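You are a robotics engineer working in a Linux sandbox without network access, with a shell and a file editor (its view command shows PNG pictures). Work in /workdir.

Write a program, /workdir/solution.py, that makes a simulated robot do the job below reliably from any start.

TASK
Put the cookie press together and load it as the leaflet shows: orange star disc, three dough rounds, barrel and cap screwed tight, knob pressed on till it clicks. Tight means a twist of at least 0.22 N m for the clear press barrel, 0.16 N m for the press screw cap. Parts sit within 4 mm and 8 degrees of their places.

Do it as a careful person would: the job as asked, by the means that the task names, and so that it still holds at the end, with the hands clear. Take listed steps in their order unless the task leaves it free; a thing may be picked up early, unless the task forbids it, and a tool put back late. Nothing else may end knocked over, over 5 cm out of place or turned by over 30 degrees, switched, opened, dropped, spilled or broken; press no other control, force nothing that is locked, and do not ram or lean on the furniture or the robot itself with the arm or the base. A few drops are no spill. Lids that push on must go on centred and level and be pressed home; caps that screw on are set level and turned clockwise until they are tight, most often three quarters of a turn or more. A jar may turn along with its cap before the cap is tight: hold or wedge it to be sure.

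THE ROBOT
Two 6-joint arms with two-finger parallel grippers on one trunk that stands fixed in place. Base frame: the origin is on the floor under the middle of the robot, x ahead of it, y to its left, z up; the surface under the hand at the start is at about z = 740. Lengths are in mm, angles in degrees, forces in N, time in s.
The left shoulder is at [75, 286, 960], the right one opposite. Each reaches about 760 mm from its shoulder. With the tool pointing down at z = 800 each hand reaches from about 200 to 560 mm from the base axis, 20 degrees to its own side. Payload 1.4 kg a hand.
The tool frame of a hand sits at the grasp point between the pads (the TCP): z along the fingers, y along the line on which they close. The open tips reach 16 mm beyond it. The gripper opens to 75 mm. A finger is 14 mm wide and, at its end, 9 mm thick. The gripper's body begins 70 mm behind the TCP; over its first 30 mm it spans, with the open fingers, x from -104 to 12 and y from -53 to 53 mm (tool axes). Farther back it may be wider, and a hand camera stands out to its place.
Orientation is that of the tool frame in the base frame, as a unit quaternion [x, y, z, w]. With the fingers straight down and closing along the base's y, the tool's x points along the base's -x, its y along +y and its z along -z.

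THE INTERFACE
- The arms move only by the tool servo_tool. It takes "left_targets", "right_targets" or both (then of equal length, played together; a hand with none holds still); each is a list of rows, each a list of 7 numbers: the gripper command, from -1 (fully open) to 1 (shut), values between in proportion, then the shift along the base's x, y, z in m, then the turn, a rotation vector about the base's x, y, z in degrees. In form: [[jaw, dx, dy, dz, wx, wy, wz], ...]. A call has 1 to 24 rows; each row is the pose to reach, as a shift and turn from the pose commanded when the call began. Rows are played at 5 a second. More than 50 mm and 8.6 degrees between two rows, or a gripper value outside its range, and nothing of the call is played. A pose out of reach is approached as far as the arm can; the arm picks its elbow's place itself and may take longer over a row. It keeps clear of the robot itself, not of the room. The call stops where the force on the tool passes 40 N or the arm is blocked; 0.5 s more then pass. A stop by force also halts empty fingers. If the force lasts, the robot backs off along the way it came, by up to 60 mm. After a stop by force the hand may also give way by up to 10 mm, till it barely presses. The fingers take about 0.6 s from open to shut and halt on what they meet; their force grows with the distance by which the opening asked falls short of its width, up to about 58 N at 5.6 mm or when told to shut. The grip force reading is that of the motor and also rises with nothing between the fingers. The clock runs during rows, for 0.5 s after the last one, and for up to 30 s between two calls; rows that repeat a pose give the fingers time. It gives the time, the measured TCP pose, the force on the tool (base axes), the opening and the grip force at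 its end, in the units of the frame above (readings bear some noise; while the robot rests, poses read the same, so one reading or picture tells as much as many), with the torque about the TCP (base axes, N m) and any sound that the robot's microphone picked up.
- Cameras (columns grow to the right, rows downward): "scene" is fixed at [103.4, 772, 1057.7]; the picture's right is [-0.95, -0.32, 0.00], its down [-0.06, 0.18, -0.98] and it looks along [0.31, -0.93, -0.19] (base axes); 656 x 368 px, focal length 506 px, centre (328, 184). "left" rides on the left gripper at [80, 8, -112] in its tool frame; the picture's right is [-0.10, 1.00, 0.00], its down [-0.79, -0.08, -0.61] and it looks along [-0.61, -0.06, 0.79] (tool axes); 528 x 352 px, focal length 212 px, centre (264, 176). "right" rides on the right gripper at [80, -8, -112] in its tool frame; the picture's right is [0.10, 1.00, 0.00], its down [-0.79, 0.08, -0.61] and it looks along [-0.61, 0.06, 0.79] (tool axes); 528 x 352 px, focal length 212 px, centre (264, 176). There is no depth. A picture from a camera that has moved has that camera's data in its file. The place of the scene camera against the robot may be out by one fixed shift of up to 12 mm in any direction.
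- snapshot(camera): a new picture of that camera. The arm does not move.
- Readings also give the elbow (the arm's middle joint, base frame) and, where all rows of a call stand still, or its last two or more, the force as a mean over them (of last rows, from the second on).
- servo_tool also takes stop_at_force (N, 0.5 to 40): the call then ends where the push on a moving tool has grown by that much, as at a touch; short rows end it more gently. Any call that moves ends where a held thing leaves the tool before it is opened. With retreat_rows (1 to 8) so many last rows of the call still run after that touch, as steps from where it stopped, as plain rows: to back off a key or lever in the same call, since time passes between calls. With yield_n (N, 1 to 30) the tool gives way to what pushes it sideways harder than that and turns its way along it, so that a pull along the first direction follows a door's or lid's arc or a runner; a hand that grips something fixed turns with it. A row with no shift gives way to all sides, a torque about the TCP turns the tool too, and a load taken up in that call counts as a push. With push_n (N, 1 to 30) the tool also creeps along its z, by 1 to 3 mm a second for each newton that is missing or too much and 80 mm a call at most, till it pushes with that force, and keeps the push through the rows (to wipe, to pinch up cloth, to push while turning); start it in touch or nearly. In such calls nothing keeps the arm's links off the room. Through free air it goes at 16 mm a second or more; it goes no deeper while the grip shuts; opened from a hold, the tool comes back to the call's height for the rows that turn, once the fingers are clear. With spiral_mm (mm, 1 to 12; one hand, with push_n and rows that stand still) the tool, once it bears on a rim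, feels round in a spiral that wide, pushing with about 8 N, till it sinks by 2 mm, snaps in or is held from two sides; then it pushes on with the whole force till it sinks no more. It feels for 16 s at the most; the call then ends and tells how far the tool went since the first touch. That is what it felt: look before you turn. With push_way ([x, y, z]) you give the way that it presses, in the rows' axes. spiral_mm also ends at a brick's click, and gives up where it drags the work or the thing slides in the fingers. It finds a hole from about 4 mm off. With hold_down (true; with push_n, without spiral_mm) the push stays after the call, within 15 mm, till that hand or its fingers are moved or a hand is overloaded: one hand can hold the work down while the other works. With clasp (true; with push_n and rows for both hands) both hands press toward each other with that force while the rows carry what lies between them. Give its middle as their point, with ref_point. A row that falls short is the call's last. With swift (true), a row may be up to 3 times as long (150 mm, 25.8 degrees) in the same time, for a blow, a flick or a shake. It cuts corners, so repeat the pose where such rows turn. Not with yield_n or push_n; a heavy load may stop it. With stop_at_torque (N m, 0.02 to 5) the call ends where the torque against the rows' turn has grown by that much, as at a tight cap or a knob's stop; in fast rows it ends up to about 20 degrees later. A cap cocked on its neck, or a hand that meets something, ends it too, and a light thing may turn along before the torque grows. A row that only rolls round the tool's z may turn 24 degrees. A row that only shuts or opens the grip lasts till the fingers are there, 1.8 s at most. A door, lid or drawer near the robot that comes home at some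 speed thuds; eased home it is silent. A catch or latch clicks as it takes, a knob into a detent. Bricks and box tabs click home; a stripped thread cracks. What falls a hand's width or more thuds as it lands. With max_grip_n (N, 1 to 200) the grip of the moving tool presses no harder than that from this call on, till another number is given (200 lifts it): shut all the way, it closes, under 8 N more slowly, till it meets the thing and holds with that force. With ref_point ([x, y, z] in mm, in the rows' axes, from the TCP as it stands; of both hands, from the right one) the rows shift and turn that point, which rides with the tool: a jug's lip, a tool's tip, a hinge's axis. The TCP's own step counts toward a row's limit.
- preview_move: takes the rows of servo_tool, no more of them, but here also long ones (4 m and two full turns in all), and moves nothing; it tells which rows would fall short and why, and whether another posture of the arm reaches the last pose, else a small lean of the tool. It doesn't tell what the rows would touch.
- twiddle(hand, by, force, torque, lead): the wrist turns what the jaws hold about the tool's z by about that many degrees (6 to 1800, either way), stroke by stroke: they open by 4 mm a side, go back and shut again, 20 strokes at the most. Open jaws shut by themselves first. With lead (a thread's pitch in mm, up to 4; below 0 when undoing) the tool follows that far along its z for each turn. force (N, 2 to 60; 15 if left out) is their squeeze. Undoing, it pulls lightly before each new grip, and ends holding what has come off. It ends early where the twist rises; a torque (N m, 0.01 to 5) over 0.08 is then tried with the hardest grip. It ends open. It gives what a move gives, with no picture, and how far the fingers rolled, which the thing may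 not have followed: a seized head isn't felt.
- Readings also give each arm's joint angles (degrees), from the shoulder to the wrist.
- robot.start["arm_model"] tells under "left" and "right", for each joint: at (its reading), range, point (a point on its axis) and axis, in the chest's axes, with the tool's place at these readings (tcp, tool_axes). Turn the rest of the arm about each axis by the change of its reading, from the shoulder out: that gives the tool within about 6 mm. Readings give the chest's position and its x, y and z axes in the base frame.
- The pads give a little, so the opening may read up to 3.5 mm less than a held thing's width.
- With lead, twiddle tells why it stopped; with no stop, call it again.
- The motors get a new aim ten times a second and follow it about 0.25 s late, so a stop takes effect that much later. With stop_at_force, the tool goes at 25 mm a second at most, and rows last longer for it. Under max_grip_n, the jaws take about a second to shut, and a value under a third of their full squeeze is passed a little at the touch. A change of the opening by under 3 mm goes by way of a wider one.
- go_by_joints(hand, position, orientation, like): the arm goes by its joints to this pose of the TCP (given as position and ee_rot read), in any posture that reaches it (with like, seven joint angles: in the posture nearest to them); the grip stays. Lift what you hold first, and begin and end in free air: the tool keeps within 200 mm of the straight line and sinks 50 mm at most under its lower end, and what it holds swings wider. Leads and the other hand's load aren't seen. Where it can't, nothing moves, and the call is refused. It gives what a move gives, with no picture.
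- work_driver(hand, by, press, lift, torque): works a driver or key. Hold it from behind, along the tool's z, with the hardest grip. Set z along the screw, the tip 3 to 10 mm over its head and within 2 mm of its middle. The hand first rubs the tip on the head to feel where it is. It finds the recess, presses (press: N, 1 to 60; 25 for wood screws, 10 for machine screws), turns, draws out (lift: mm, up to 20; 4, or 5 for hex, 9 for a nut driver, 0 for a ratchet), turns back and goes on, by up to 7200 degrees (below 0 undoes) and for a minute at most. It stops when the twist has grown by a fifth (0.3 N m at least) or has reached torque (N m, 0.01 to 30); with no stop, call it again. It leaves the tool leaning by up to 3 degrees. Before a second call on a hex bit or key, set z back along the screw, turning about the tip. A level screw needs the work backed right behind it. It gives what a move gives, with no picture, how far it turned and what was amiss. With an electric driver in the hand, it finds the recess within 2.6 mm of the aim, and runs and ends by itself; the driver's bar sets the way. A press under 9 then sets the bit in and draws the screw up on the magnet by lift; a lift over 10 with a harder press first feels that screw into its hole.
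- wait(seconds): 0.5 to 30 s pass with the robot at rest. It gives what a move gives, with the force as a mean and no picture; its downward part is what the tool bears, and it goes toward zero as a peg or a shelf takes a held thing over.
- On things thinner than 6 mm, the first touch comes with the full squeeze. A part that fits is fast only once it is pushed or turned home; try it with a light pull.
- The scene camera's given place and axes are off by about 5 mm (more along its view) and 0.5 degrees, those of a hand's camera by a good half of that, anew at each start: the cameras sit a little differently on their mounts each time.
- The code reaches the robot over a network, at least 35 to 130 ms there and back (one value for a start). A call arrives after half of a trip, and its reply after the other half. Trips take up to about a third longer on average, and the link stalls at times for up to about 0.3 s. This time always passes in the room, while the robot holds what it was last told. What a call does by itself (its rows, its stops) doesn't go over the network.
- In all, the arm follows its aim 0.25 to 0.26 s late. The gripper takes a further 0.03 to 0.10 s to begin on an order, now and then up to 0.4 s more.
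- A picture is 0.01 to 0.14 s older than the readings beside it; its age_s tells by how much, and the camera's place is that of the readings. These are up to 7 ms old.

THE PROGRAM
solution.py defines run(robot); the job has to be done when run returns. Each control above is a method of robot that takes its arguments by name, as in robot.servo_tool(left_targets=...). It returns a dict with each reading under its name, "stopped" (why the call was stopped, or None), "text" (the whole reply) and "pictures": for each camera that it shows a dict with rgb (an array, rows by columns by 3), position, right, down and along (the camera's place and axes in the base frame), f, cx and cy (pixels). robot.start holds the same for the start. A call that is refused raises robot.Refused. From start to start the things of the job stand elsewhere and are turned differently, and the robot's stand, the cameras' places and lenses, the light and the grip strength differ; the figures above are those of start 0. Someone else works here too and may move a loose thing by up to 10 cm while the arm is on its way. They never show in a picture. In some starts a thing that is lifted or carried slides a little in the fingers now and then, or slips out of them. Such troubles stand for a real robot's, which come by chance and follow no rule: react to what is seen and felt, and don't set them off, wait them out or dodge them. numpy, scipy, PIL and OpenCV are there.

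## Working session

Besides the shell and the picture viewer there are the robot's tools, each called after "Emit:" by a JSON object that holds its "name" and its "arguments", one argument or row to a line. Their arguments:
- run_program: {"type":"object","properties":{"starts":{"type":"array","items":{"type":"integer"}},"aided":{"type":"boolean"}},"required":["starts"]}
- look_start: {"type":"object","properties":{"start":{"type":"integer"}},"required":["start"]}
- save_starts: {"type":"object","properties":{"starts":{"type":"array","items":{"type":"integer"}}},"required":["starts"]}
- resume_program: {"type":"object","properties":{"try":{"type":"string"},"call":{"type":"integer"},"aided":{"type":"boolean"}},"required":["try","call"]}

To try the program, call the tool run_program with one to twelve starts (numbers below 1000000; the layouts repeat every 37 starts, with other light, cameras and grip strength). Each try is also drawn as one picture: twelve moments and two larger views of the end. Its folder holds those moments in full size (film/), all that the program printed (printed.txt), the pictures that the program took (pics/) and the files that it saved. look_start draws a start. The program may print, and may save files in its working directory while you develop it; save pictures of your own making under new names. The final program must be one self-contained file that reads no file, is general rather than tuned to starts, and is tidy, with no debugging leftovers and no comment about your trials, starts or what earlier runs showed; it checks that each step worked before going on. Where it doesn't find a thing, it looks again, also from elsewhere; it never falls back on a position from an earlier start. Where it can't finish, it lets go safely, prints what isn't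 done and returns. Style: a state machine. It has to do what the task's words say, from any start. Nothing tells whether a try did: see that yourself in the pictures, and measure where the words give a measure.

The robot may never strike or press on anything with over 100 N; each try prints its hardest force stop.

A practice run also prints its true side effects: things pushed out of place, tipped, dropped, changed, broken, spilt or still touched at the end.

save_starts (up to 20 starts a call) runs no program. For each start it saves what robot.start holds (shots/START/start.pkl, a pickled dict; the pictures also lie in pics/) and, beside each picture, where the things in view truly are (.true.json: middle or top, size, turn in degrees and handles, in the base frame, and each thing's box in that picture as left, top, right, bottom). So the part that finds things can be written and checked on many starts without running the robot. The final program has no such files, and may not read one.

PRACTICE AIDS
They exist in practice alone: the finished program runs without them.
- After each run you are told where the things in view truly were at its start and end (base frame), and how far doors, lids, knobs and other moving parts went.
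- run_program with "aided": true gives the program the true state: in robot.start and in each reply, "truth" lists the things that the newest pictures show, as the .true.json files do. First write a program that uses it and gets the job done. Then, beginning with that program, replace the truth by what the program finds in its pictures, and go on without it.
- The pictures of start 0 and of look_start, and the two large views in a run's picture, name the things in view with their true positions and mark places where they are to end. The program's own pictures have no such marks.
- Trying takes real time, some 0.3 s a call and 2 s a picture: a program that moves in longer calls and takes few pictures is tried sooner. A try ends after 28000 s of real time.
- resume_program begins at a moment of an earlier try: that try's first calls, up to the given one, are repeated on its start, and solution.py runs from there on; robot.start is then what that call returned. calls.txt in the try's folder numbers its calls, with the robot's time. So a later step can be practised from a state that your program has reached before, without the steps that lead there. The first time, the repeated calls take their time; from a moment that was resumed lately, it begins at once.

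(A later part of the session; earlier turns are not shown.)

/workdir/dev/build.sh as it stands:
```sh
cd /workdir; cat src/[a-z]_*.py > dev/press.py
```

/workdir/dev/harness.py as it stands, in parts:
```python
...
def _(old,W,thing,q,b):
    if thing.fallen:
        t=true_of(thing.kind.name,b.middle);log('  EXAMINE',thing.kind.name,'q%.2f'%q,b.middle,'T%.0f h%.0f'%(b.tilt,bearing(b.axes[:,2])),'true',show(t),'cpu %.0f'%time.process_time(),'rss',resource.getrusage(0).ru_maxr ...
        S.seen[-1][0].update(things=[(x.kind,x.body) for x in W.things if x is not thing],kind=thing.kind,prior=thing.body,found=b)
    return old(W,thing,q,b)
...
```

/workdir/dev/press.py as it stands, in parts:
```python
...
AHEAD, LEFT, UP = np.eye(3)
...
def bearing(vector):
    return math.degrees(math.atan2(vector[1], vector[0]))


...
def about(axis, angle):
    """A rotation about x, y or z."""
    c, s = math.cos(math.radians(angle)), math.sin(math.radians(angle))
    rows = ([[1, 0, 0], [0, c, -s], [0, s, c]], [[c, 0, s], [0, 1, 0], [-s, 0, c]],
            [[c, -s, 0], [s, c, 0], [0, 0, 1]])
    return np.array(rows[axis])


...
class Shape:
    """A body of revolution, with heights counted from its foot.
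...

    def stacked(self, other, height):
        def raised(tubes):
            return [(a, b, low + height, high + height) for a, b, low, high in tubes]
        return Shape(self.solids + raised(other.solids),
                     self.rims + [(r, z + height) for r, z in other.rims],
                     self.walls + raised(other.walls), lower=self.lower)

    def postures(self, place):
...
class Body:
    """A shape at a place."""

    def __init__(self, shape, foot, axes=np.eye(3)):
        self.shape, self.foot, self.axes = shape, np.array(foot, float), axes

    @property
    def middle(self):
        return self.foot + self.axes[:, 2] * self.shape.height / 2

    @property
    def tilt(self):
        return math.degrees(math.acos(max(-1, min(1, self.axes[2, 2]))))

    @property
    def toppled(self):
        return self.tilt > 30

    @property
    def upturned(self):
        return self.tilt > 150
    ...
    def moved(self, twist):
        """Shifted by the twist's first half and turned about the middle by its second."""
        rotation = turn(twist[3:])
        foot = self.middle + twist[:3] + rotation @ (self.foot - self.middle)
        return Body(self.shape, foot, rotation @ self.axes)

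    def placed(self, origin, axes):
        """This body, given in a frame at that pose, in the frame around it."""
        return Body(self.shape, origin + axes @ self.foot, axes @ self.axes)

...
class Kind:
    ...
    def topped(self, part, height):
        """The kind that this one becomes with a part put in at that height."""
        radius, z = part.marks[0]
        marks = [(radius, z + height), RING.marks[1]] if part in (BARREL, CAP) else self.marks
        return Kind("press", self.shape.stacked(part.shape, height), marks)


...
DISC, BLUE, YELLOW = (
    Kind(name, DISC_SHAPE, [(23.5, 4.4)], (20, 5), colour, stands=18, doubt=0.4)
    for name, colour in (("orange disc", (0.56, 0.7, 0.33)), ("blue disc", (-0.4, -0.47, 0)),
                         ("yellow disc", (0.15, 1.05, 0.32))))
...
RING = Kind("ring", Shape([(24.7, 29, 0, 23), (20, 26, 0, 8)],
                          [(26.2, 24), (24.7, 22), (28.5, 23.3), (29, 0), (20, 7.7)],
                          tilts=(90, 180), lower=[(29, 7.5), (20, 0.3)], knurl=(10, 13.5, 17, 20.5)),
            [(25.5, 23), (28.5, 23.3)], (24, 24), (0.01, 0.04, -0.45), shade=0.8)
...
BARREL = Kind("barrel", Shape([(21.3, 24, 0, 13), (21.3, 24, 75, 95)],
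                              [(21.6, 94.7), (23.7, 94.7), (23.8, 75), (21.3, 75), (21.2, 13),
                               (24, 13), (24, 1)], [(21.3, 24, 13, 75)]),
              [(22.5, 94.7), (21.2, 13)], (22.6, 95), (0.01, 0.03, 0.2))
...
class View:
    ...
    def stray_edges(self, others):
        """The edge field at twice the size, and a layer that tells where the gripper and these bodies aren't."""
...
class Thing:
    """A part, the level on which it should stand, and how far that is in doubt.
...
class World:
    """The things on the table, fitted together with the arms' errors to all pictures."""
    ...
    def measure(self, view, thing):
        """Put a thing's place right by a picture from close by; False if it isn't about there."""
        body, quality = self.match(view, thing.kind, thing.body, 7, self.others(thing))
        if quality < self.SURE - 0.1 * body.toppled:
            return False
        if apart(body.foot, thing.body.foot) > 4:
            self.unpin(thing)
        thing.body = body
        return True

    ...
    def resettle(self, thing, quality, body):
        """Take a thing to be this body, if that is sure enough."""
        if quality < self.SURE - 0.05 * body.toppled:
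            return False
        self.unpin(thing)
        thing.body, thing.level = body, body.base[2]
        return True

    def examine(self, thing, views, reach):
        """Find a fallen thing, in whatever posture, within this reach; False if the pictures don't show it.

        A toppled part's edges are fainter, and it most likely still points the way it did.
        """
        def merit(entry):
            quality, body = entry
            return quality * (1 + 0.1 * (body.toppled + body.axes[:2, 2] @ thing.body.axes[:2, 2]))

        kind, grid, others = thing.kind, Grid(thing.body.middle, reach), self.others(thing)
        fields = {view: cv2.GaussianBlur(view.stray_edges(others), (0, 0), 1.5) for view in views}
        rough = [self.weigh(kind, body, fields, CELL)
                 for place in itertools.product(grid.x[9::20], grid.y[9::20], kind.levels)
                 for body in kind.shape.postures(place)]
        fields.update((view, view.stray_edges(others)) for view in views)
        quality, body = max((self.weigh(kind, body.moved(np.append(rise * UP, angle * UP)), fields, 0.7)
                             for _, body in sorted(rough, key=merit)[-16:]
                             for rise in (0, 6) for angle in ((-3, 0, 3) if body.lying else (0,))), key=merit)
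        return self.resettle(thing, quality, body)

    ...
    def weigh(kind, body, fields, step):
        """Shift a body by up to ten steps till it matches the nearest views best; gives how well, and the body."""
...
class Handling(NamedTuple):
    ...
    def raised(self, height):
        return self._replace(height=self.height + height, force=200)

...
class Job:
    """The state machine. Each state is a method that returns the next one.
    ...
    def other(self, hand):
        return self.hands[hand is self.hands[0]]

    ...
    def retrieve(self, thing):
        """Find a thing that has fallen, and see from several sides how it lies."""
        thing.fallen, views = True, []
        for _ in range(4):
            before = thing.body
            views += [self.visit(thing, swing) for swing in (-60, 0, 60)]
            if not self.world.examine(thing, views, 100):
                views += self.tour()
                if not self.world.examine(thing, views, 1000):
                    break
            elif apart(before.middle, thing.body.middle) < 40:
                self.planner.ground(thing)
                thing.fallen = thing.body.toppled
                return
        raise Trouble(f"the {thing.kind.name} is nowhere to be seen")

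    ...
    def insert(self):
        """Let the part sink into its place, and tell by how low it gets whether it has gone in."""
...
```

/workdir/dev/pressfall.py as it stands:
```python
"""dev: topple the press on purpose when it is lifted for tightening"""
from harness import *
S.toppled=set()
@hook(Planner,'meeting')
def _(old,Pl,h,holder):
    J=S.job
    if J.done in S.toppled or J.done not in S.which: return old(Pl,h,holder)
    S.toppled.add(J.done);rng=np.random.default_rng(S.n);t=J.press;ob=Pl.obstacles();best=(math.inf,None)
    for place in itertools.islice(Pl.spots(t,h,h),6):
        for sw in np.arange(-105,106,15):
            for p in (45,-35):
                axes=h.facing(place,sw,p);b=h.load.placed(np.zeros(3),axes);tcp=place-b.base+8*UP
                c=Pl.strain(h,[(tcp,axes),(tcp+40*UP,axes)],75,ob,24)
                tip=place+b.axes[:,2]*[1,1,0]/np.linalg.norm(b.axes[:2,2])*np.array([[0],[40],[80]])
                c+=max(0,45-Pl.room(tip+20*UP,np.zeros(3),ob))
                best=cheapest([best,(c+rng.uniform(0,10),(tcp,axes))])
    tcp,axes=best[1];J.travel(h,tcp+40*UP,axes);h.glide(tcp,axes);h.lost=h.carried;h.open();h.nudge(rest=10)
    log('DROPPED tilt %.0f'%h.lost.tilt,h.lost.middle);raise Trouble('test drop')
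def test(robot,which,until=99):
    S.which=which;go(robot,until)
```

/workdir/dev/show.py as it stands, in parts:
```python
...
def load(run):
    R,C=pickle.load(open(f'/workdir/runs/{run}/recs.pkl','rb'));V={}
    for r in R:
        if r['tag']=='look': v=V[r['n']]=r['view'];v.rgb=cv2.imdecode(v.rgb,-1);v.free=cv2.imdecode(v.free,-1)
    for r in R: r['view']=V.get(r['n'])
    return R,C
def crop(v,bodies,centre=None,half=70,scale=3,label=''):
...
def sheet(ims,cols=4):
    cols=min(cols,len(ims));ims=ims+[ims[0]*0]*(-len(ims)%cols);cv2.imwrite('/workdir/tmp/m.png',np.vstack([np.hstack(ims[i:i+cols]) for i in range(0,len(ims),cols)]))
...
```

```bash
cd /workdir; cat dev/show.py | cut -c1-200; cat dev/tfall6.py | cut -c1-220
```

```text
"""python3 dev/show.py run n1 n2 ... : crops of the recorded views with fitted contours"""
import sys,pickle; sys.path.insert(0,'/workdir/dev')
from press import *
def load(run):
    R,C=pickle.load(open(f'/workdir/runs/{run}/recs.pkl','rb'));V={}
    for r in R:
        if r['tag']=='look': v=V[r['n']]=r['view'];v.rgb=cv2.imdecode(v.rgb,-1);v.free=cv2.imdecode(v.free,-1)
    for r in R: r['view']=V.get(r['n'])
    return R,C
def crop(v,bodies,centre=None,half=70,scale=3,label=''):
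    c=v.project(bodies[0].middle if centre is None else centre)
    M=np.float32([[scale,0,-(c[0]-half-.5)*scale-.5],[0,scale,-(c[1]-half-.5)*scale-.5]])
    im=cv2.warpAffine(v.rgb[...,::-1],M,(int(2*half*scale),)*2,flags=cv2.INTER_CUBIC)
    for b,col in zip(bodies,[(0,255,0),(255,0,255),(0,255,255)]):
        for p in (v.project(b.contour(v.eye)[0])-c+half)*scale: 
            x,y=int(p[0]),int(p[1])
            if 0<=x<im.shape[1]-1 and 0<=y<im.shape[0]-1: im[y:y+2,x:x+1]=col
    cv2.putText(im,label,(3,14),0,.5,(0,0,255),1);return im
def sheet(ims,cols=4):
    cols=min(cols,len(ims));ims=ims+[ims[0]*0]*(-len(ims)%cols);cv2.imwrite('/workdir/tmp/m.png',np.vstack([np.hstack(ims[i:i+cols]) for i in range(0,len(ims),cols)]))
if __name__=='__main__':
    ims=[];full=False
    for a in sys.argv[1:]:
        if a=='full': full=True;continue
        if 'start' in a: R=load(a)[0];run=a;continue
        rs=[r for r in R if r['n']==int(a)];v=rs[0]['view']
        bs=[r['body'] if r['tag']=='measure' else r['body'].placed(v.tcp,v.tool) for r in rs if 'body' in r][::-1]
        if full: ims.append(v.rgb[...,::-1].copy());cv2.putText(ims[-1],f"{run[-7:]} {a}",(3,14),0,.5,(0,0,255),1)
        else: ims.append(crop(v,bs,None if bs else v.tcp+v.tool[:,2]*30,label=f"{run[-7:]} {a} {rs[0]['state']}",half=65,scale=2.5))
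    sheet(ims,2 if full else 4)
from tfall2 import *
import time
byn={(r['run'],r['n']):r for r in D}
KN={k.name:k for k in KINDS.values()}
TR=pickle.load(open('/workdir/tmp/fall_truth.pkl','rb'))
def posed(shape,place,tilt,h):
    axes=about(2,h)@about(1,tilt);return Body(shape,place-Body(shape,np.zeros(3),axes).base,axes)
def renew(k,b):
    s=KN[k.name].shape if k.name in KN else Shape(b.shape.solids,b.shape.rims,b.shape.walls)
    return Thing(k,Body(s,b.foot,b.axes))
def world_of(r,kind,c):
    W=World([])
    for k,b in r['things']:
        if k.name=='blob':
            if apart(b.foot,c)<45: continue
        elif k.name==kind.name and (kind is not COCOA or apart(b.foot,c)<15): continue
        W.things.append(renew(k,b))
    return W
def pick(rs,c,count=3):
    rs=sorted((r for r in rs if r['view'].shows(c[None])[0]),key=lambda r:np.linalg.norm(r['view'].eye-c));out=[]
    for r in rs:
        u=r['view'].eye-c;u/=np.linalg.norm(u)
        if all(u@w<math.cos(math.radians(15)) for _,w in out): out.append((r,u))
    return [r for r,_ in out[:count]]
def cases():
    for k,vs in inst.items():
        c=np.array(k[2],float);rs=pick([byn[k[0],m] for m,d in vs],c)
        if (len(rs)>1 or k[1] in('cap','ring') and k[3] in(0,180) and len(vs)!=2) and not('round' in k[1] and k[3]==0): yield k[0],KN[k[1]],c,TR[k],rs
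    for run in('054_start0','054_start5','054_start32','054_start6'):
        sc=[r for r in D if r['run']==run and r['state']=='scout']
        for k,b in sc[0]['things']:
            if k.name in KN and 'round' not in k.name:
                t=truth_of(sc[0],KN[k.name],b.middle) or truth_of(sc[-1],KN[k.name],b.middle)
                if t and t['tilt']==0: c=np.array(t['centre']);yield run,KN[k.name],c,(0,0),pick(sc,c)
if __name__=='__main__':
    rng=np.random.default_rng(0);part=int(sys.argv[1]);log=[]
    old=World.weigh
    def spy(kind,body,fields,step):
        r=old(kind,body,fields,step);log.append((step,*r));return r
    World.weigh=staticmethod(spy);last=[0];World.resettle=lambda W,t,q,b:last.__setitem__(0,(q,b))
    for j,(run,kind,c,(tilt,h),rs) in enumerate(cases()):
        if j%2!=part or (sys.argv[2:] and kind.name not in sys.argv[2:]): continue
        t0=time.time();W=world_of(rs[0],kind,c);t=Thing(kind,Body(kind.shape,[*(c+rng.normal(size=3)*20)[:2],740]));log.clear()
        b0=t.body;W.examine(t,[r['view'] for r in rs],100);q,b=last[0];t.body=b0;dt=time.time()-t0
        tb=posed(kind.shape,np.array([*c[:2],740]),tilt,h);ax=tb.axes[:,2]
        good=lambda b:apart(b.middle,c)<15 and (abs(b.axes[:,2]@ax) if 'round' in kind.name else b.axes[:,2]@ax)>.9
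        rival=max([(e[1],e[2]) for e in log if e[0]<1 and (b.axes[:,2]@e[2].axes[:,2]<.7 or apart(b.middle,e[2].middle)>25)],key=lambda e:e[0],default=None)
        W.things.append(Thing(kind,tb));W.things.append(Thing(kind,b));W.examine(t,[r['view'] for r in rs],100);qa,ba=last[0]
        print(run[4:],kind.name[:6],'T',tilt,[int(np.linalg.norm(r['view'].eye-c)) for r in rs],'OK ' if good(b) else 'BAD','z%.0f'%(b.base[2]-740),'q %.2f off %.0f ang %.0f'%(q,apart(b.middle,c),math.degrees(math.acos(m
              'rival %.2f @%.0f T%.0f'%(rival[0],apart(rival[1].middle,c),rival[1].tilt) if rival else '','absent %.2f T%.0f'%(qa,ba.tilt),'%.0fs'%dt,flush=True)
```

```bash
cd /workdir; cat > tmp/v.py <<'E'
import sys; sys.path.insert(0,'/workdir/dev')
from show import *
ims=[]
for run,ns in (('065_start23',(166,169,205,41)),('065_start6',(165,167,169,206)),('065_start1',(144,146,148,150))):
    R,C=load(run);L=[r for r in R if r['tag']=='look'];F=[r for r in L if 'found' in r]
    for n in ns:
        r=min(L,key=lambda r:abs(r['n']-n));b=F[2 if len(F)>2 else -1]['found'] if n>50 else r['press'][1]
        ims.append(crop(r['view'],[b] if len(ims)%2 else [],b.middle,half=80,scale=2,label=f"{run[-7:]} {r['n']}"))
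sheet(ims)
E
python3 tmp/v.py
```

```text
(no output)
```

View /workdir/tmp/m.png

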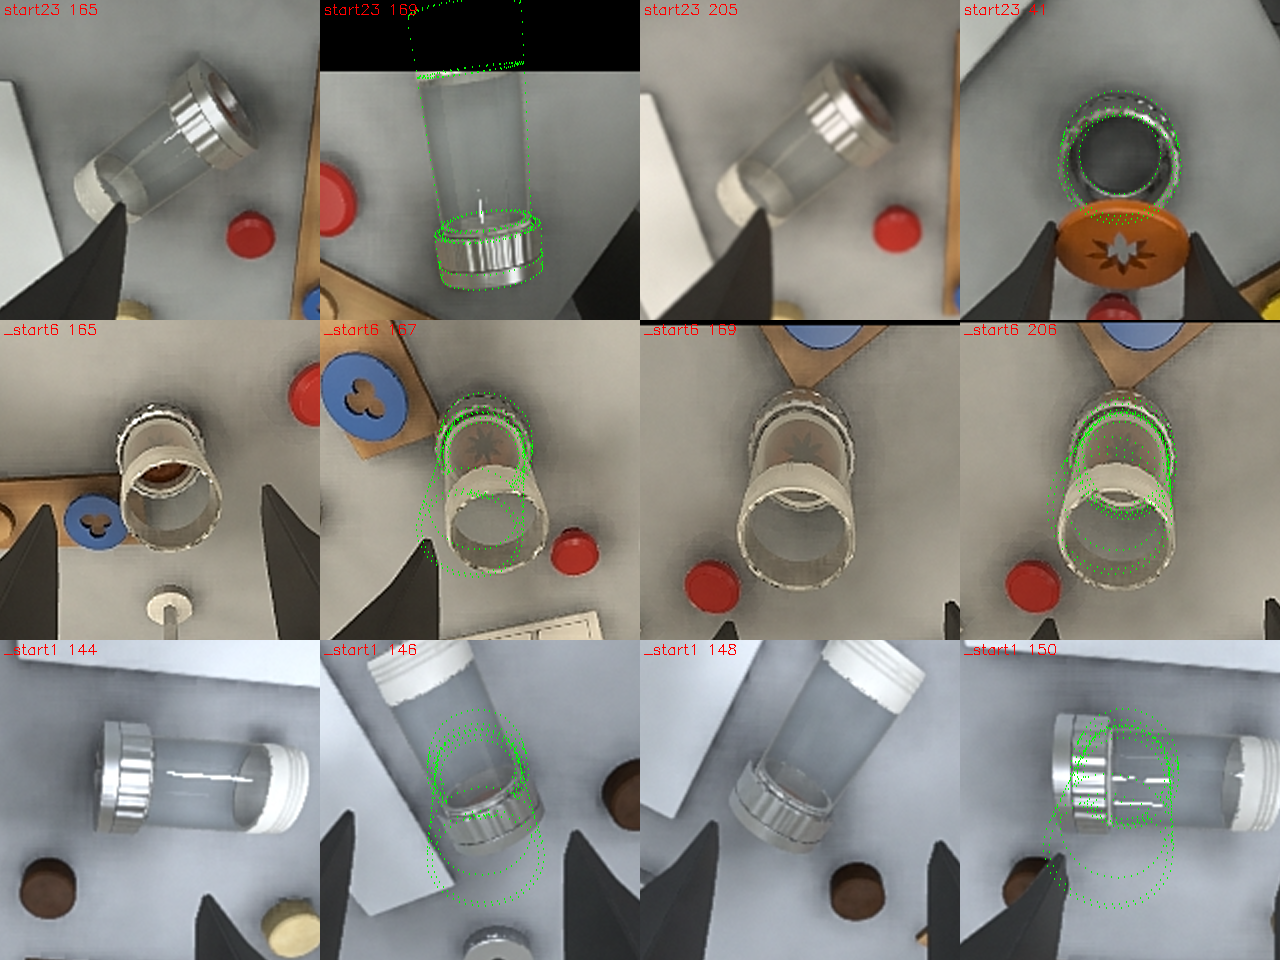

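```bash
cd /workdir; cat > dev/tpress.py <<'E'
import sys,time; sys.path.insert(0,'/workdir/dev')
from show import *
np.set_printoptions(precision=1,suppress=True)
for run in ('065_start23','065_start1','065_start6'):
    R,C=load(run);L=[r for r in R if r['tag']=='look'];F=[r for r in L if 'found' in r]
    for f in (F[0],F[2 if run[-1]!='1' else 1]):
        i=[r['n'] for r in L].index(f['n']);views=[r['view'] for r in L[i-2:i+1]];k=f['kind'];s=k.shape
        b=F[2 if run[-1]!='1' else 1]['found'];others=[x for _,x in f['things']]
        fields={v:v.stray_edges(others) for v in views};out=[]
        for name,sh in (('old',s),('knurl',Shape(s.solids,s.rims,s.walls,lower=s.lower,knurl=RING.shape.knurl)),
                  ('k-hid',Shape(s.solids,[r for r in s.rims if not 5<r[1]<23 and r!=(21.2,13+14)],s.walls,lower=s.lower,knurl=RING.shape.knurl))):
            for tilt in ((90,93) if b.toppled else (0,)):
                qs=[]
                for a in (-3,0,3):
                    ax=about(2,bearing(b.axes[:,2])+a)@about(1,tilt);c=Body(sh,np.append(b.middle[:2],740)-Body(sh,np.zeros(3),ax).base,ax)
                    qs.append(World.weigh(k,c,fields,0.7)[0])
                out.append(f'{name}{tilt} {max(qs):.2f}')
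        if not b.toppled:
            qs={}
            for dx,dy in itertools.product((-8,0,8),repeat=2):
                c=b.moved(np.array([0,0,0,dx,dy,0.]));qs[dx,dy]=round(float(World.weigh(k,c,fields,0.7)[0]),2)
            out.append(str(qs))
        print(run,f['n'],' | '.join(out))
print(s.rims,s.solids)
E
python3 dev/tpress.py
```

```text
065_start23 169 old90 0.17 | old93 0.25 | knurl90 0.19 | knurl93 0.25 | k-hid90 0.20 | k-hid93 0.24
065_start23 205 old90 0.18 | old93 0.28 | knurl90 0.20 | knurl93 0.27 | k-hid90 0.20 | k-hid93 0.28
065_start1 144 old90 0.22 | old93 0.27 | knurl90 0.24 | knurl93 0.27 | k-hid90 0.25 | k-hid93 0.28
065_start1 150 old90 0.24 | old93 0.26 | knurl90 0.24 | knurl93 0.26 | k-hid90 0.26 | k-hid93 0.27
065_start6 169 old0 0.21 | knurl0 0.21 | k-hid0 0.19 | {(-8, -8): 0.19, (-8, 0): 0.27, (-8, 8): 0.23, (0, -8): 0.2, (0, 0): 0.2, (0, 8): 0.19, (8, -8): 0.18, (8, 0): 0.18, (8, 8): 0.16}
065_start6 206 old0 0.21 | knurl0 0.21 | k-hid0 0.19 | {(-8, -8): 0.2, (-8, 0): 0.28, (-8, 8): 0.24, (0, -8): 0.2, (0, 0): 0.21, (0, 8): 0.19, (8, -8): 0.18, (8, 0): 0.19, (8, 8): 0.16}
[(26.2, 24), (24.7, 22), (28.5, 23.3), (29, 0), (20, 7.7), (23.5, 12.4), (23.5, 8.4), (21.6, 108.7), (23.7, 108.7), (23.8, 89), (21.3, 89), (21.2, 27), (24, 27), (24, 15)] [(24.7, 29, 0, 23), (20, 26, 0, 8), (0, 23.5, 8, 13), (21.3, 24, 14, 27), (21.3, 24, 89, 109)]
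```

```bash
cd /workdir; cat > tmp/e.py <<'E'
import sys; sys.path.insert(0,'dev'); from ed import *
sub(B,"""    def stacked(self, other, height):
""","""    def stacked(self, other, height, tilt):
""")
sub(B,"""                     self.walls + raised(other.walls), lower=self.lower)
""","""                     self.walls + raised(other.walls), (tilt,), self.lower, self.knurl)
""")
sub(B,"""self.shape.stacked(part.shape, height), marks)""","""self.shape.stacked(part.shape, height, 93 if part is BARREL else 90), marks)""")
sub(B,"""    @property
    def toppled(self):
""","""    @property
    def askew(self):
        return self.tilt > 5

    @property
    def toppled(self):
""")
sub(B,"""    def placed(self, origin, axes):
""","""    def variants(self):
        \"\"\"Bodies a little off this one; it may rest on something flat, and a tall one may lean on its edge.\"\"\"
        spins = [angle * UP for angle in ((-3, 0, 3) if self.lying else (0,))]
        if not self.toppled and self.shape.height > 50:
            spins += [lean * about(2, heading)[:, 0] for lean in (8, 16) for heading in range(0, 360, 30)]
        return [self.moved(np.append(rise * UP, spin)) for rise in (0, 6) for spin in spins]

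    def placed(self, origin, axes):
""")
sub(D,"""        quality, body = max((self.weigh(kind, body.moved(np.append(rise * UP, angle * UP)), fields, 0.7)
                             for _, body in sorted(rough, key=merit)[-16:]
                             for rise in (0, 6) for angle in ((-3, 0, 3) if body.lying else (0,))), key=merit)
""","""        likely = [variant for _, body in sorted(rough, key=merit)[-16:] for variant in body.variants()]
        quality, body = max((self.weigh(kind, body, fields, 0.7) for body in likely), key=merit)
""")
sub(D,"""        if quality < self.SURE - 0.1 * body.toppled:""","""        if quality < self.SURE - 0.1 * body.askew:""")
sub(D,"""        if quality < self.SURE - 0.05 * body.toppled:""","""        if quality < self.SURE - 0.05 * body.askew:""")
sub(G,"""                thing.fallen = thing.body.toppled
""","""                thing.fallen = thing.body.askew
""")
E
python3 tmp/e.py; sh dev/build.sh; cat > dev/tpress.py <<'E'
import sys,time; sys.path.insert(0,'/workdir/dev')
from show import *
np.set_printoptions(precision=1,suppress=True)
K=RING.topped(DISC,8).topped(BARREL,14)
World.resettle=lambda W,t,q,b:print(f'  q{q:.2f}',b.middle,'T%.0f h%.0f'%(b.tilt,bearing(b.axes[:,2])),end='')
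for run in ('065_start23','065_start1','065_start6','065_start5'):
    R,C=load(run);L=[r for r in R if r['tag']=='look'];F=[r for r in L if 'found' in r and r['kind'].name=='press']
    for f in F[:1]+F[2:3]:
        i=[r['n'] for r in L].index(f['n']);views=[r['view'] for r in L[i-2:i+1]];W=World([]);W.things=[Thing(k,b) for k,b in f['things']]
        t0=time.time();print(run,f['n'],end='');W.examine(Thing(K,Body(K.shape,f['prior'].foot,f['prior'].axes)),views,100)
        print(' true',[(t['centre'],t['tilt']) for t in f['truth'] if 'barrel' in t['name']],'%.0fs'%(time.time()-t0))
E
python3 dev/tpress.py & timeout 560 python3 dev/tfall6.py 0 barrel plunger | cut -c1-130; wait
```

```text
start30 plunge T 102 [187, 282, 375] OK  z0 q 0.27 off 6 ang 1 rival 0.11 @48 T102 absent 0.11 T102 23s
start32 plunge T 102 [187, 219, 337] OK  z0 q 0.22 off 6 ang 3 rival 0.16 @49 T102 absent 0.12 T102 20s
start6 barrel T 90 [191, 371, 391] OK  z0 q 0.37 off 6 ang 1 rival 0.25 @12 T90 absent 0.12 T90 31s
065_start23 169  q0.24 [291.  -57.1 767.3] T93 h-53 true [([295.0, -64.0, 766.0], 93)] 54s
065_start23 205  q0.27 [291.1 -57.1 767.3] T93 h-53 true [([295.0, -64.0, 766.0], 93)] 60s
065_start1 144  q0.27 [378.4 -94.2 767.3] T93 h180 true [([364.0, -98.0, 766.0], 93)] 46s
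065_start1 182  q0.37 [400.6 -93.4 794.5] T0 h0 true [([394.0, -98.0, 802.0], 0)] 46s
065_start6 169  q0.31 [505.8 170.7 794.5] T8 h60 true [([499.0, 172.0, 805.0], 9)] 44s
065_start6 206  q0.31 [505.5 170.4 794.5] T8 h60 true [([499.0, 172.0, 805.0], 9)] 31s
065_start5 186  q0.34 [375.3 -55.1 794.5] T0 h0 true [([377.0, -55.0, 802.0], 0)] 30s
```

```bash
cd /workdir; ls; ls src dev | head -100; cat solution.py | head -20; wc -l src/* tmp/solution_062.py; cat dev/build.sh
```

```text
dev
pics
runs
shots
solution.py
src
start0
tmp
dev:
__pycache__
ba0.py
bare.py
base.py
brief.sh
build.sh
cal0.py
col0.py
depth.py
drops.py
ed.py
ends.py
falls.py
fing0.py
fing1.py
fit0.py
fit1.py
fit2.py
flips.py
harness.py
hullprobe.py
kin.py
kin0.py
lag.py
mont.py
press.py
pressfall.py
prof.py
replay.py
rz.py
seq.py
show.py
stub.py
sum.sh
sum2.sh
tcover.py
tdough.py
tdough2.py
tfall.py
tfall2.py
tfall3.py
tfall4.py
tfall5.py
tfall6.py
tfall7.py
tfill.py
tinsp.py
tload.py
tplan.py
tplan2.py
tpress.py
tright.py
truecam.py
truths.py
tsurvey.py
tvisit.py
xarm.py

src:
a_geometry.py
b_shapes.py
c_vision.py
d_world.py
e_hands.py
f_plan.py
g_job.py
import sys; sys.path.insert(0,'/workdir/dev')
from pressfall import test
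def run(robot): test(robot,(1,),2)
   144 src/a_geometry.py
   195 src/b_shapes.py
   282 src/c_vision.py
   225 src/d_world.py
   225 src/e_hands.py
   345 src/f_plan.py
   671 src/g_job.py
  2072 tmp/solution_062.py
  4159 total
cd /workdir; cat src/[a-z]_*.py > dev/press.py
```

```bash
cd /workdir; for f in src/*; do b=$(basename $f); [ -f tmp/src062/$b ] && diff tmp/src062/$b $f; done; cat dev/pressfall.py
```

```text
17c17
<     def stacked(self, other, height):
---
>     def stacked(self, other, height, tilt):
22c22
<                      self.walls + raised(other.walls), lower=self.lower)
---
>                      self.walls + raised(other.walls), (tilt,), self.lower, self.knurl)
46a47,50
>     def askew(self):
>         return self.tilt > 5
> 
>     @property
70a75,81
>     def variants(self):
>         """Bodies a little off this one; it may rest on something flat, and a tall one may lean on its edge."""
>         spins = [angle * UP for angle in ((-3, 0, 3) if self.lying else (0,))]
>         if not self.toppled and self.shape.height > 50:
>             spins += [lean * about(2, heading)[:, 0] for lean in (8, 16) for heading in range(0, 360, 30)]
>         return [self.moved(np.append(rise * UP, spin)) for rise in (0, 6) for spin in spins]
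> 
151c162
<         return Kind("press", self.shape.stacked(part.shape, height), marks)
---
>         return Kind("press", self.shape.stacked(part.shape, height, 93 if part is BARREL else 90), marks)
69c69
<         if quality < self.SURE - 0.1 * body.toppled:
---
>         if quality < self.SURE - 0.1 * body.askew:
85c85
<         if quality < self.SURE - 0.05 * body.toppled:
---
>         if quality < self.SURE - 0.05 * body.askew:
106,108c106,107
<         quality, body = max((self.weigh(kind, body.moved(np.append(rise * UP, angle * UP)), fields, 0.7)
<                              for _, body in sorted(rough, key=merit)[-16:]
<                              for rise in (0, 6) for angle in ((-3, 0, 3) if body.lying else (0,))), key=merit)
---
>         likely = [variant for _, body in sorted(rough, key=merit)[-16:] for variant in body.variants()]
>         quality, body = max((self.weigh(kind, body, fields, 0.7) for body in likely), key=merit)
300a301
>             cost += max(0, 10 - hand.arm.slack(hand.arm.solve(*poses[0]))) ** 2 / 4
56c56
<         self.stage, self.swing = self.survey, 0.0
---
>         self.stage, self.swing, self.site = self.survey, 0.0, None
161c161
<                 thing.fallen = thing.body.toppled
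---
>                 thing.fallen = thing.body.askew
341,343c341,343
<         place, self.main = self.planner.site(ring, self.hands)
<         if apart(place, ring.body.foot) > 2 * CELL:
<             if self.best_grip(ring, HANDLING[RING], place) is None:
---
>         self.site, self.main = self.planner.site(ring, self.hands)
>         if apart(self.site, ring.body.foot) > 2 * CELL:
>             if self.best_grip(ring, HANDLING[RING], self.site) is None:
346,347c346,347
<             self.lift(ring, self.take(ring, lambda: self.best_grip(ring, HANDLING[RING], place)))
<             self.set_down(place)
---
>             self.lift(ring, self.take(ring, lambda: self.best_grip(ring, HANDLING[RING], self.site)))
>             self.set_down(self.site)
363c363
<         part, handling = self.part, HANDLING[self.part.kind]
---
>         part, handling = self.part, HANDLING[RING if self.part is self.press else self.part.kind]
523c523
<         ring, site = self.press, self.press.body.foot
---
>         ring, origin = self.press, self.press.body.foot
535,536c535,536
<             self.stage = self.feel_disc
<         self.set_down(site)
---
>             self.stage = self.inspect
>         self.set_down(origin)
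555c555
<         site = self.press.body.foot
---
>         origin = self.press.body.foot
565c565
<         self.set_down(site)
---
>         self.set_down(origin)
609a610,611
>         """Go on to the next step; a ring that has strayed is put right before the barrel goes on."""
>         strayed = self.step.kind is DISC and apart(self.site, self.press.body.foot) > 35
612c614
<         self.stage = self.fetch if self.done < len(STEPS) else self.finish
---
>         self.stage = self.place_ring if strayed else self.fetch if self.done < len(STEPS) else self.finish
"""dev: topple the press on purpose when it is lifted for tightening"""
from harness import *
S.toppled=set()
@hook(Planner,'meeting')
def _(old,Pl,h,holder):
    J=S.job
    if J.done in S.toppled or J.done not in S.which: return old(Pl,h,holder)
    S.toppled.add(J.done);rng=np.random.default_rng(S.n);t=J.press;ob=Pl.obstacles();best=(math.inf,None)
    for place in itertools.islice(Pl.spots(t,h,h),6):
        for sw in np.arange(-105,106,15):
            for p in (45,-35):
                axes=h.facing(place,sw,p);b=h.load.placed(np.zeros(3),axes);tcp=place-b.base+8*UP
                c=Pl.strain(h,[(tcp,axes),(tcp+40*UP,axes)],75,ob,24)
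                tip=place+b.axes[:,2]*[1,1,0]/np.linalg.norm(b.axes[:2,2])*np.array([[0],[40],[80]])
                c+=max(0,45-Pl.room(tip+20*UP,np.zeros(3),ob))
                best=cheapest([best,(c+rng.uniform(0,10),(tcp,axes))])
    tcp,axes=best[1];J.travel(h,tcp+40*UP,axes);h.glide(tcp,axes);h.lost=h.carried;h.open();h.nudge(rest=10)
    log('DROPPED tilt %.0f'%h.lost.tilt,h.lost.middle);raise Trouble('test drop')
def test(robot,which,until=99):
    S.which=which;go(robot,until)
```

```bash
cd /workdir; sh dev/build.sh; grep -n "TRIES" dev/press.py; cat dev/harness.py | head -90
cat > solution.py <<'E'
import sys; sys.path.insert(0,'/workdir/dev')
from pressfall import test, Job
Job.TRIES=3
def run(robot): test(robot,(1,),2)
E
```

```text
1463:    TRIES = 8
1487:                state = self.recover if self.troubles < self.TRIES else self.give_up
import resource,sys,time,pickle,copy,functools,traceback; sys.path.insert(0,'/workdir/dev')
import press as P
from press import *
np.set_printoptions(precision=1,suppress=True,linewidth=200)
NAMES={'orange disc':'orange','blue disc':'blue cl','yellow disc':'yellow fl','cocoa round':'cocoa','vanilla round':'vanilla','knob':'press knob','cap':'screw cap','ring':'foot ring','plunger':'plunger','barrel':'barrel','press':'foot ring'}
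class S: n=0;t=0;truth=[];job=None;state='';recs=[];f=None;calls=[];seen=[]
def log(*a): print(f'{S.n} t{S.t:.0f}',*a,file=S.f,flush=True)
def true_of(name,near):
    T=[t for t in S.truth if NAMES[name] in t['name']]
    return min(T,key=lambda t:np.linalg.norm(np.array(t['centre'])-near)) if T else None
def show(t): return 'none' if t is None else f"{[int(x) for x in t['centre']]} y{t.get('yaw',0):.0f} T{t.get('tilt')} z{t['foot_top_z'][0]:.0f}"
class Rec:
    def __init__(s,r): s.r=r;s.start=r.start;s.Refused=r.Refused
    def __getattr__(s,n):
        def g(**k):
            o=getattr(s.r,n)(**k);S.n+=1;S.t=o.get('t',S.t)
            if o.get('truth'): S.truth=o['truth']
            S.calls.append((S.n,S.state,n,k,{a:b for a,b in o.items() if a not in('pictures','text')}))
            if n=='servo_tool':
                S.job.link.now=o
                h='left' if 'left_targets' in k else 'right';opt={a:b for a,b in k.items() if 'targets' not in a and a!='push_way'}
                ex={a:b for a,b in o.items() if a in('heard',) or 'since' in a}
                if o['stopped'] or ex or set(opt)-{'stop_at_force'} or S.state in('insert','tighten'):
                    H=S.job.hands[h=='right'];p,R=H.pose
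                    log('   .',h[0],opt,'foot' if H.load else 'tcp',H.carried.foot if H.load else p,'yaw%.0f'%bearing([R[1,1],-R[0,1]]),'F',H.reading('wrist_force'),'Tz',o[h+'_torque'][2],'w',H.width,(o['stopped'] or '')[:90],ex or '')
            return o
        return g
def slim(v):
    v=copy.copy(v);v.name=v.hand.name;v.hand=None;v.sightings=[];return v
def hook(cls,name):
    def deco(f):
        old=getattr(cls,name);new=lambda *a,**k:f(old,*a,**k);new.__name__=new.__qualname__=name;setattr(cls,name,new)
    return deco
def part_name():
    J=S.job;return (J.carrying or J.press).kind.name
@hook(World,'measure')
def _(old,W,view,thing,*a):
    prior=thing.body;r=old(W,view,thing,*a);t=true_of(thing.kind.name,thing.body.middle)
    q=W.match(view,thing.kind,thing.body,1,W.others(thing))[1]
    S.recs.append(dict(tag='measure',n=S.n,state=S.state,done=S.job.done,kind=thing.kind,prior=prior,body=thing.body,others=W.others(thing),truth=S.truth,ok=r))
    s=''
    if view.load is not None and t:
        b=view.load.placed(view.tcp,view.tool);u=true_of(part_name(),b.middle)
        if u:
            e=(b.middle-thing.body.foot)-(np.array(u['centre'])-[*t['centre'][:2],740]);a=view.tool[:,1]
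            s=f"ERR {part_name()[:3]} {view.hand.name[0]} out {e@np.cross(a,UP):.1f} side {e@a:.1f} z {e[2]:.1f} pitch {pitch_of(view.load):.0f} T{u['tilt']}"
    log('  measure',thing.kind.name,r,'q%.2f'%q,thing.body.foot,'moved',thing.body.foot-prior.foot,'true',show(t),s)
    return r
@hook(Hand,'inspect_load')
def _(old,H,*a):
    prior=H.load;v=old(H,*a);b=H.load
    S.recs.append(dict(tag='load',n=S.n,state=S.state,done=S.job.done,prior=prior,body=b,truth=S.truth))
    if b is not prior: log('  LOAD',b.foot,'d',b.middle-prior.middle,'pitch %.1f d%.1f'%(pitch_of(b),pitch_of(b)-pitch_of(prior)),'w',H.width,'true',show(true_of(part_name(),H.carried.middle)))
    return v
@hook(Hand,'look')
def _(old,H):
    v=old(H);S.seen.append((dict(tag='look',n=S.n,state=S.state,done=S.job.done,truth=S.truth,press=S.job.press and (S.job.press.kind,S.job.press.body)),v,v.load))
    return v
@hook(Hand,'settle')
def _(old,H,tcp,axes,**k):
    n=S.n;e=H.pose[0]-tcp;r=old(H,tcp,axes,**k);log('  settle',e,'->',H.pose[0]-tcp,S.n-n,'calls');return r
@hook(Hand,'sink')
def _(old,H,*a,**k):
    r=old(H,*a,**k)
    if H.load: log('  SUNK',part_name(),'to %.1f'%(H.carried.foot[2]-740),'want',S.job.step.release if S.state=='insert' else 0)
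    return r
@hook(World,'trace')
def _(old,W,thing,*a):
    r=old(W,thing,*a);log('  TRACE',thing.kind.name,r,thing.body.foot,'true',show(true_of(thing.kind.name,thing.body.middle)));return r
@hook(World,'resettle')
def _(old,W,thing,q,b):
    if thing.fallen:
        t=true_of(thing.kind.name,b.middle);log('  EXAMINE',thing.kind.name,'q%.2f'%q,b.middle,'T%.0f h%.0f'%(b.tilt,bearing(b.axes[:,2])),'true',show(t),'cpu %.0f'%time.process_time(),'rss',resource.getrusage(0).ru_maxrss//1000)
        S.seen[-1][0].update(things=[(x.kind,x.body) for x in W.things if x is not thing],kind=thing.kind,prior=thing.body,found=b)
    return old(W,thing,q,b)
@hook(View,'filling')
def _(old,v,*a):
    r=old(v,*a);log('  filling',r and r.name);return r
STATES=[n for n in vars(Job)][list(vars(Job)).index('survey'):]
def dump(J):
    rb,J.link.robot=J.link.robot,None;rg=[(v.rgb,v.free) for v in J.world.views]
    for v in J.world.views: v.rgb=v.free=None
    pickle.dump(J,open(f'job_{S.n}.pkl','wb'));J.link.robot=rb
    for v,(a,b) in zip(J.world.views,rg): v.rgb,v.free=a,b
for name in STATES:
    if callable(getattr(Job,name)) and getattr(Job,name).__code__.co_argcount==1:
        def f(old,J,name=name):
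            S.state=name
            if name!='advance': log(name.upper(),J.step.kind.name if J.done<len(STEPS) else '')
            if name in('fetch','tighten','run_down','recover','place_ring','finish'): dump(J)
```

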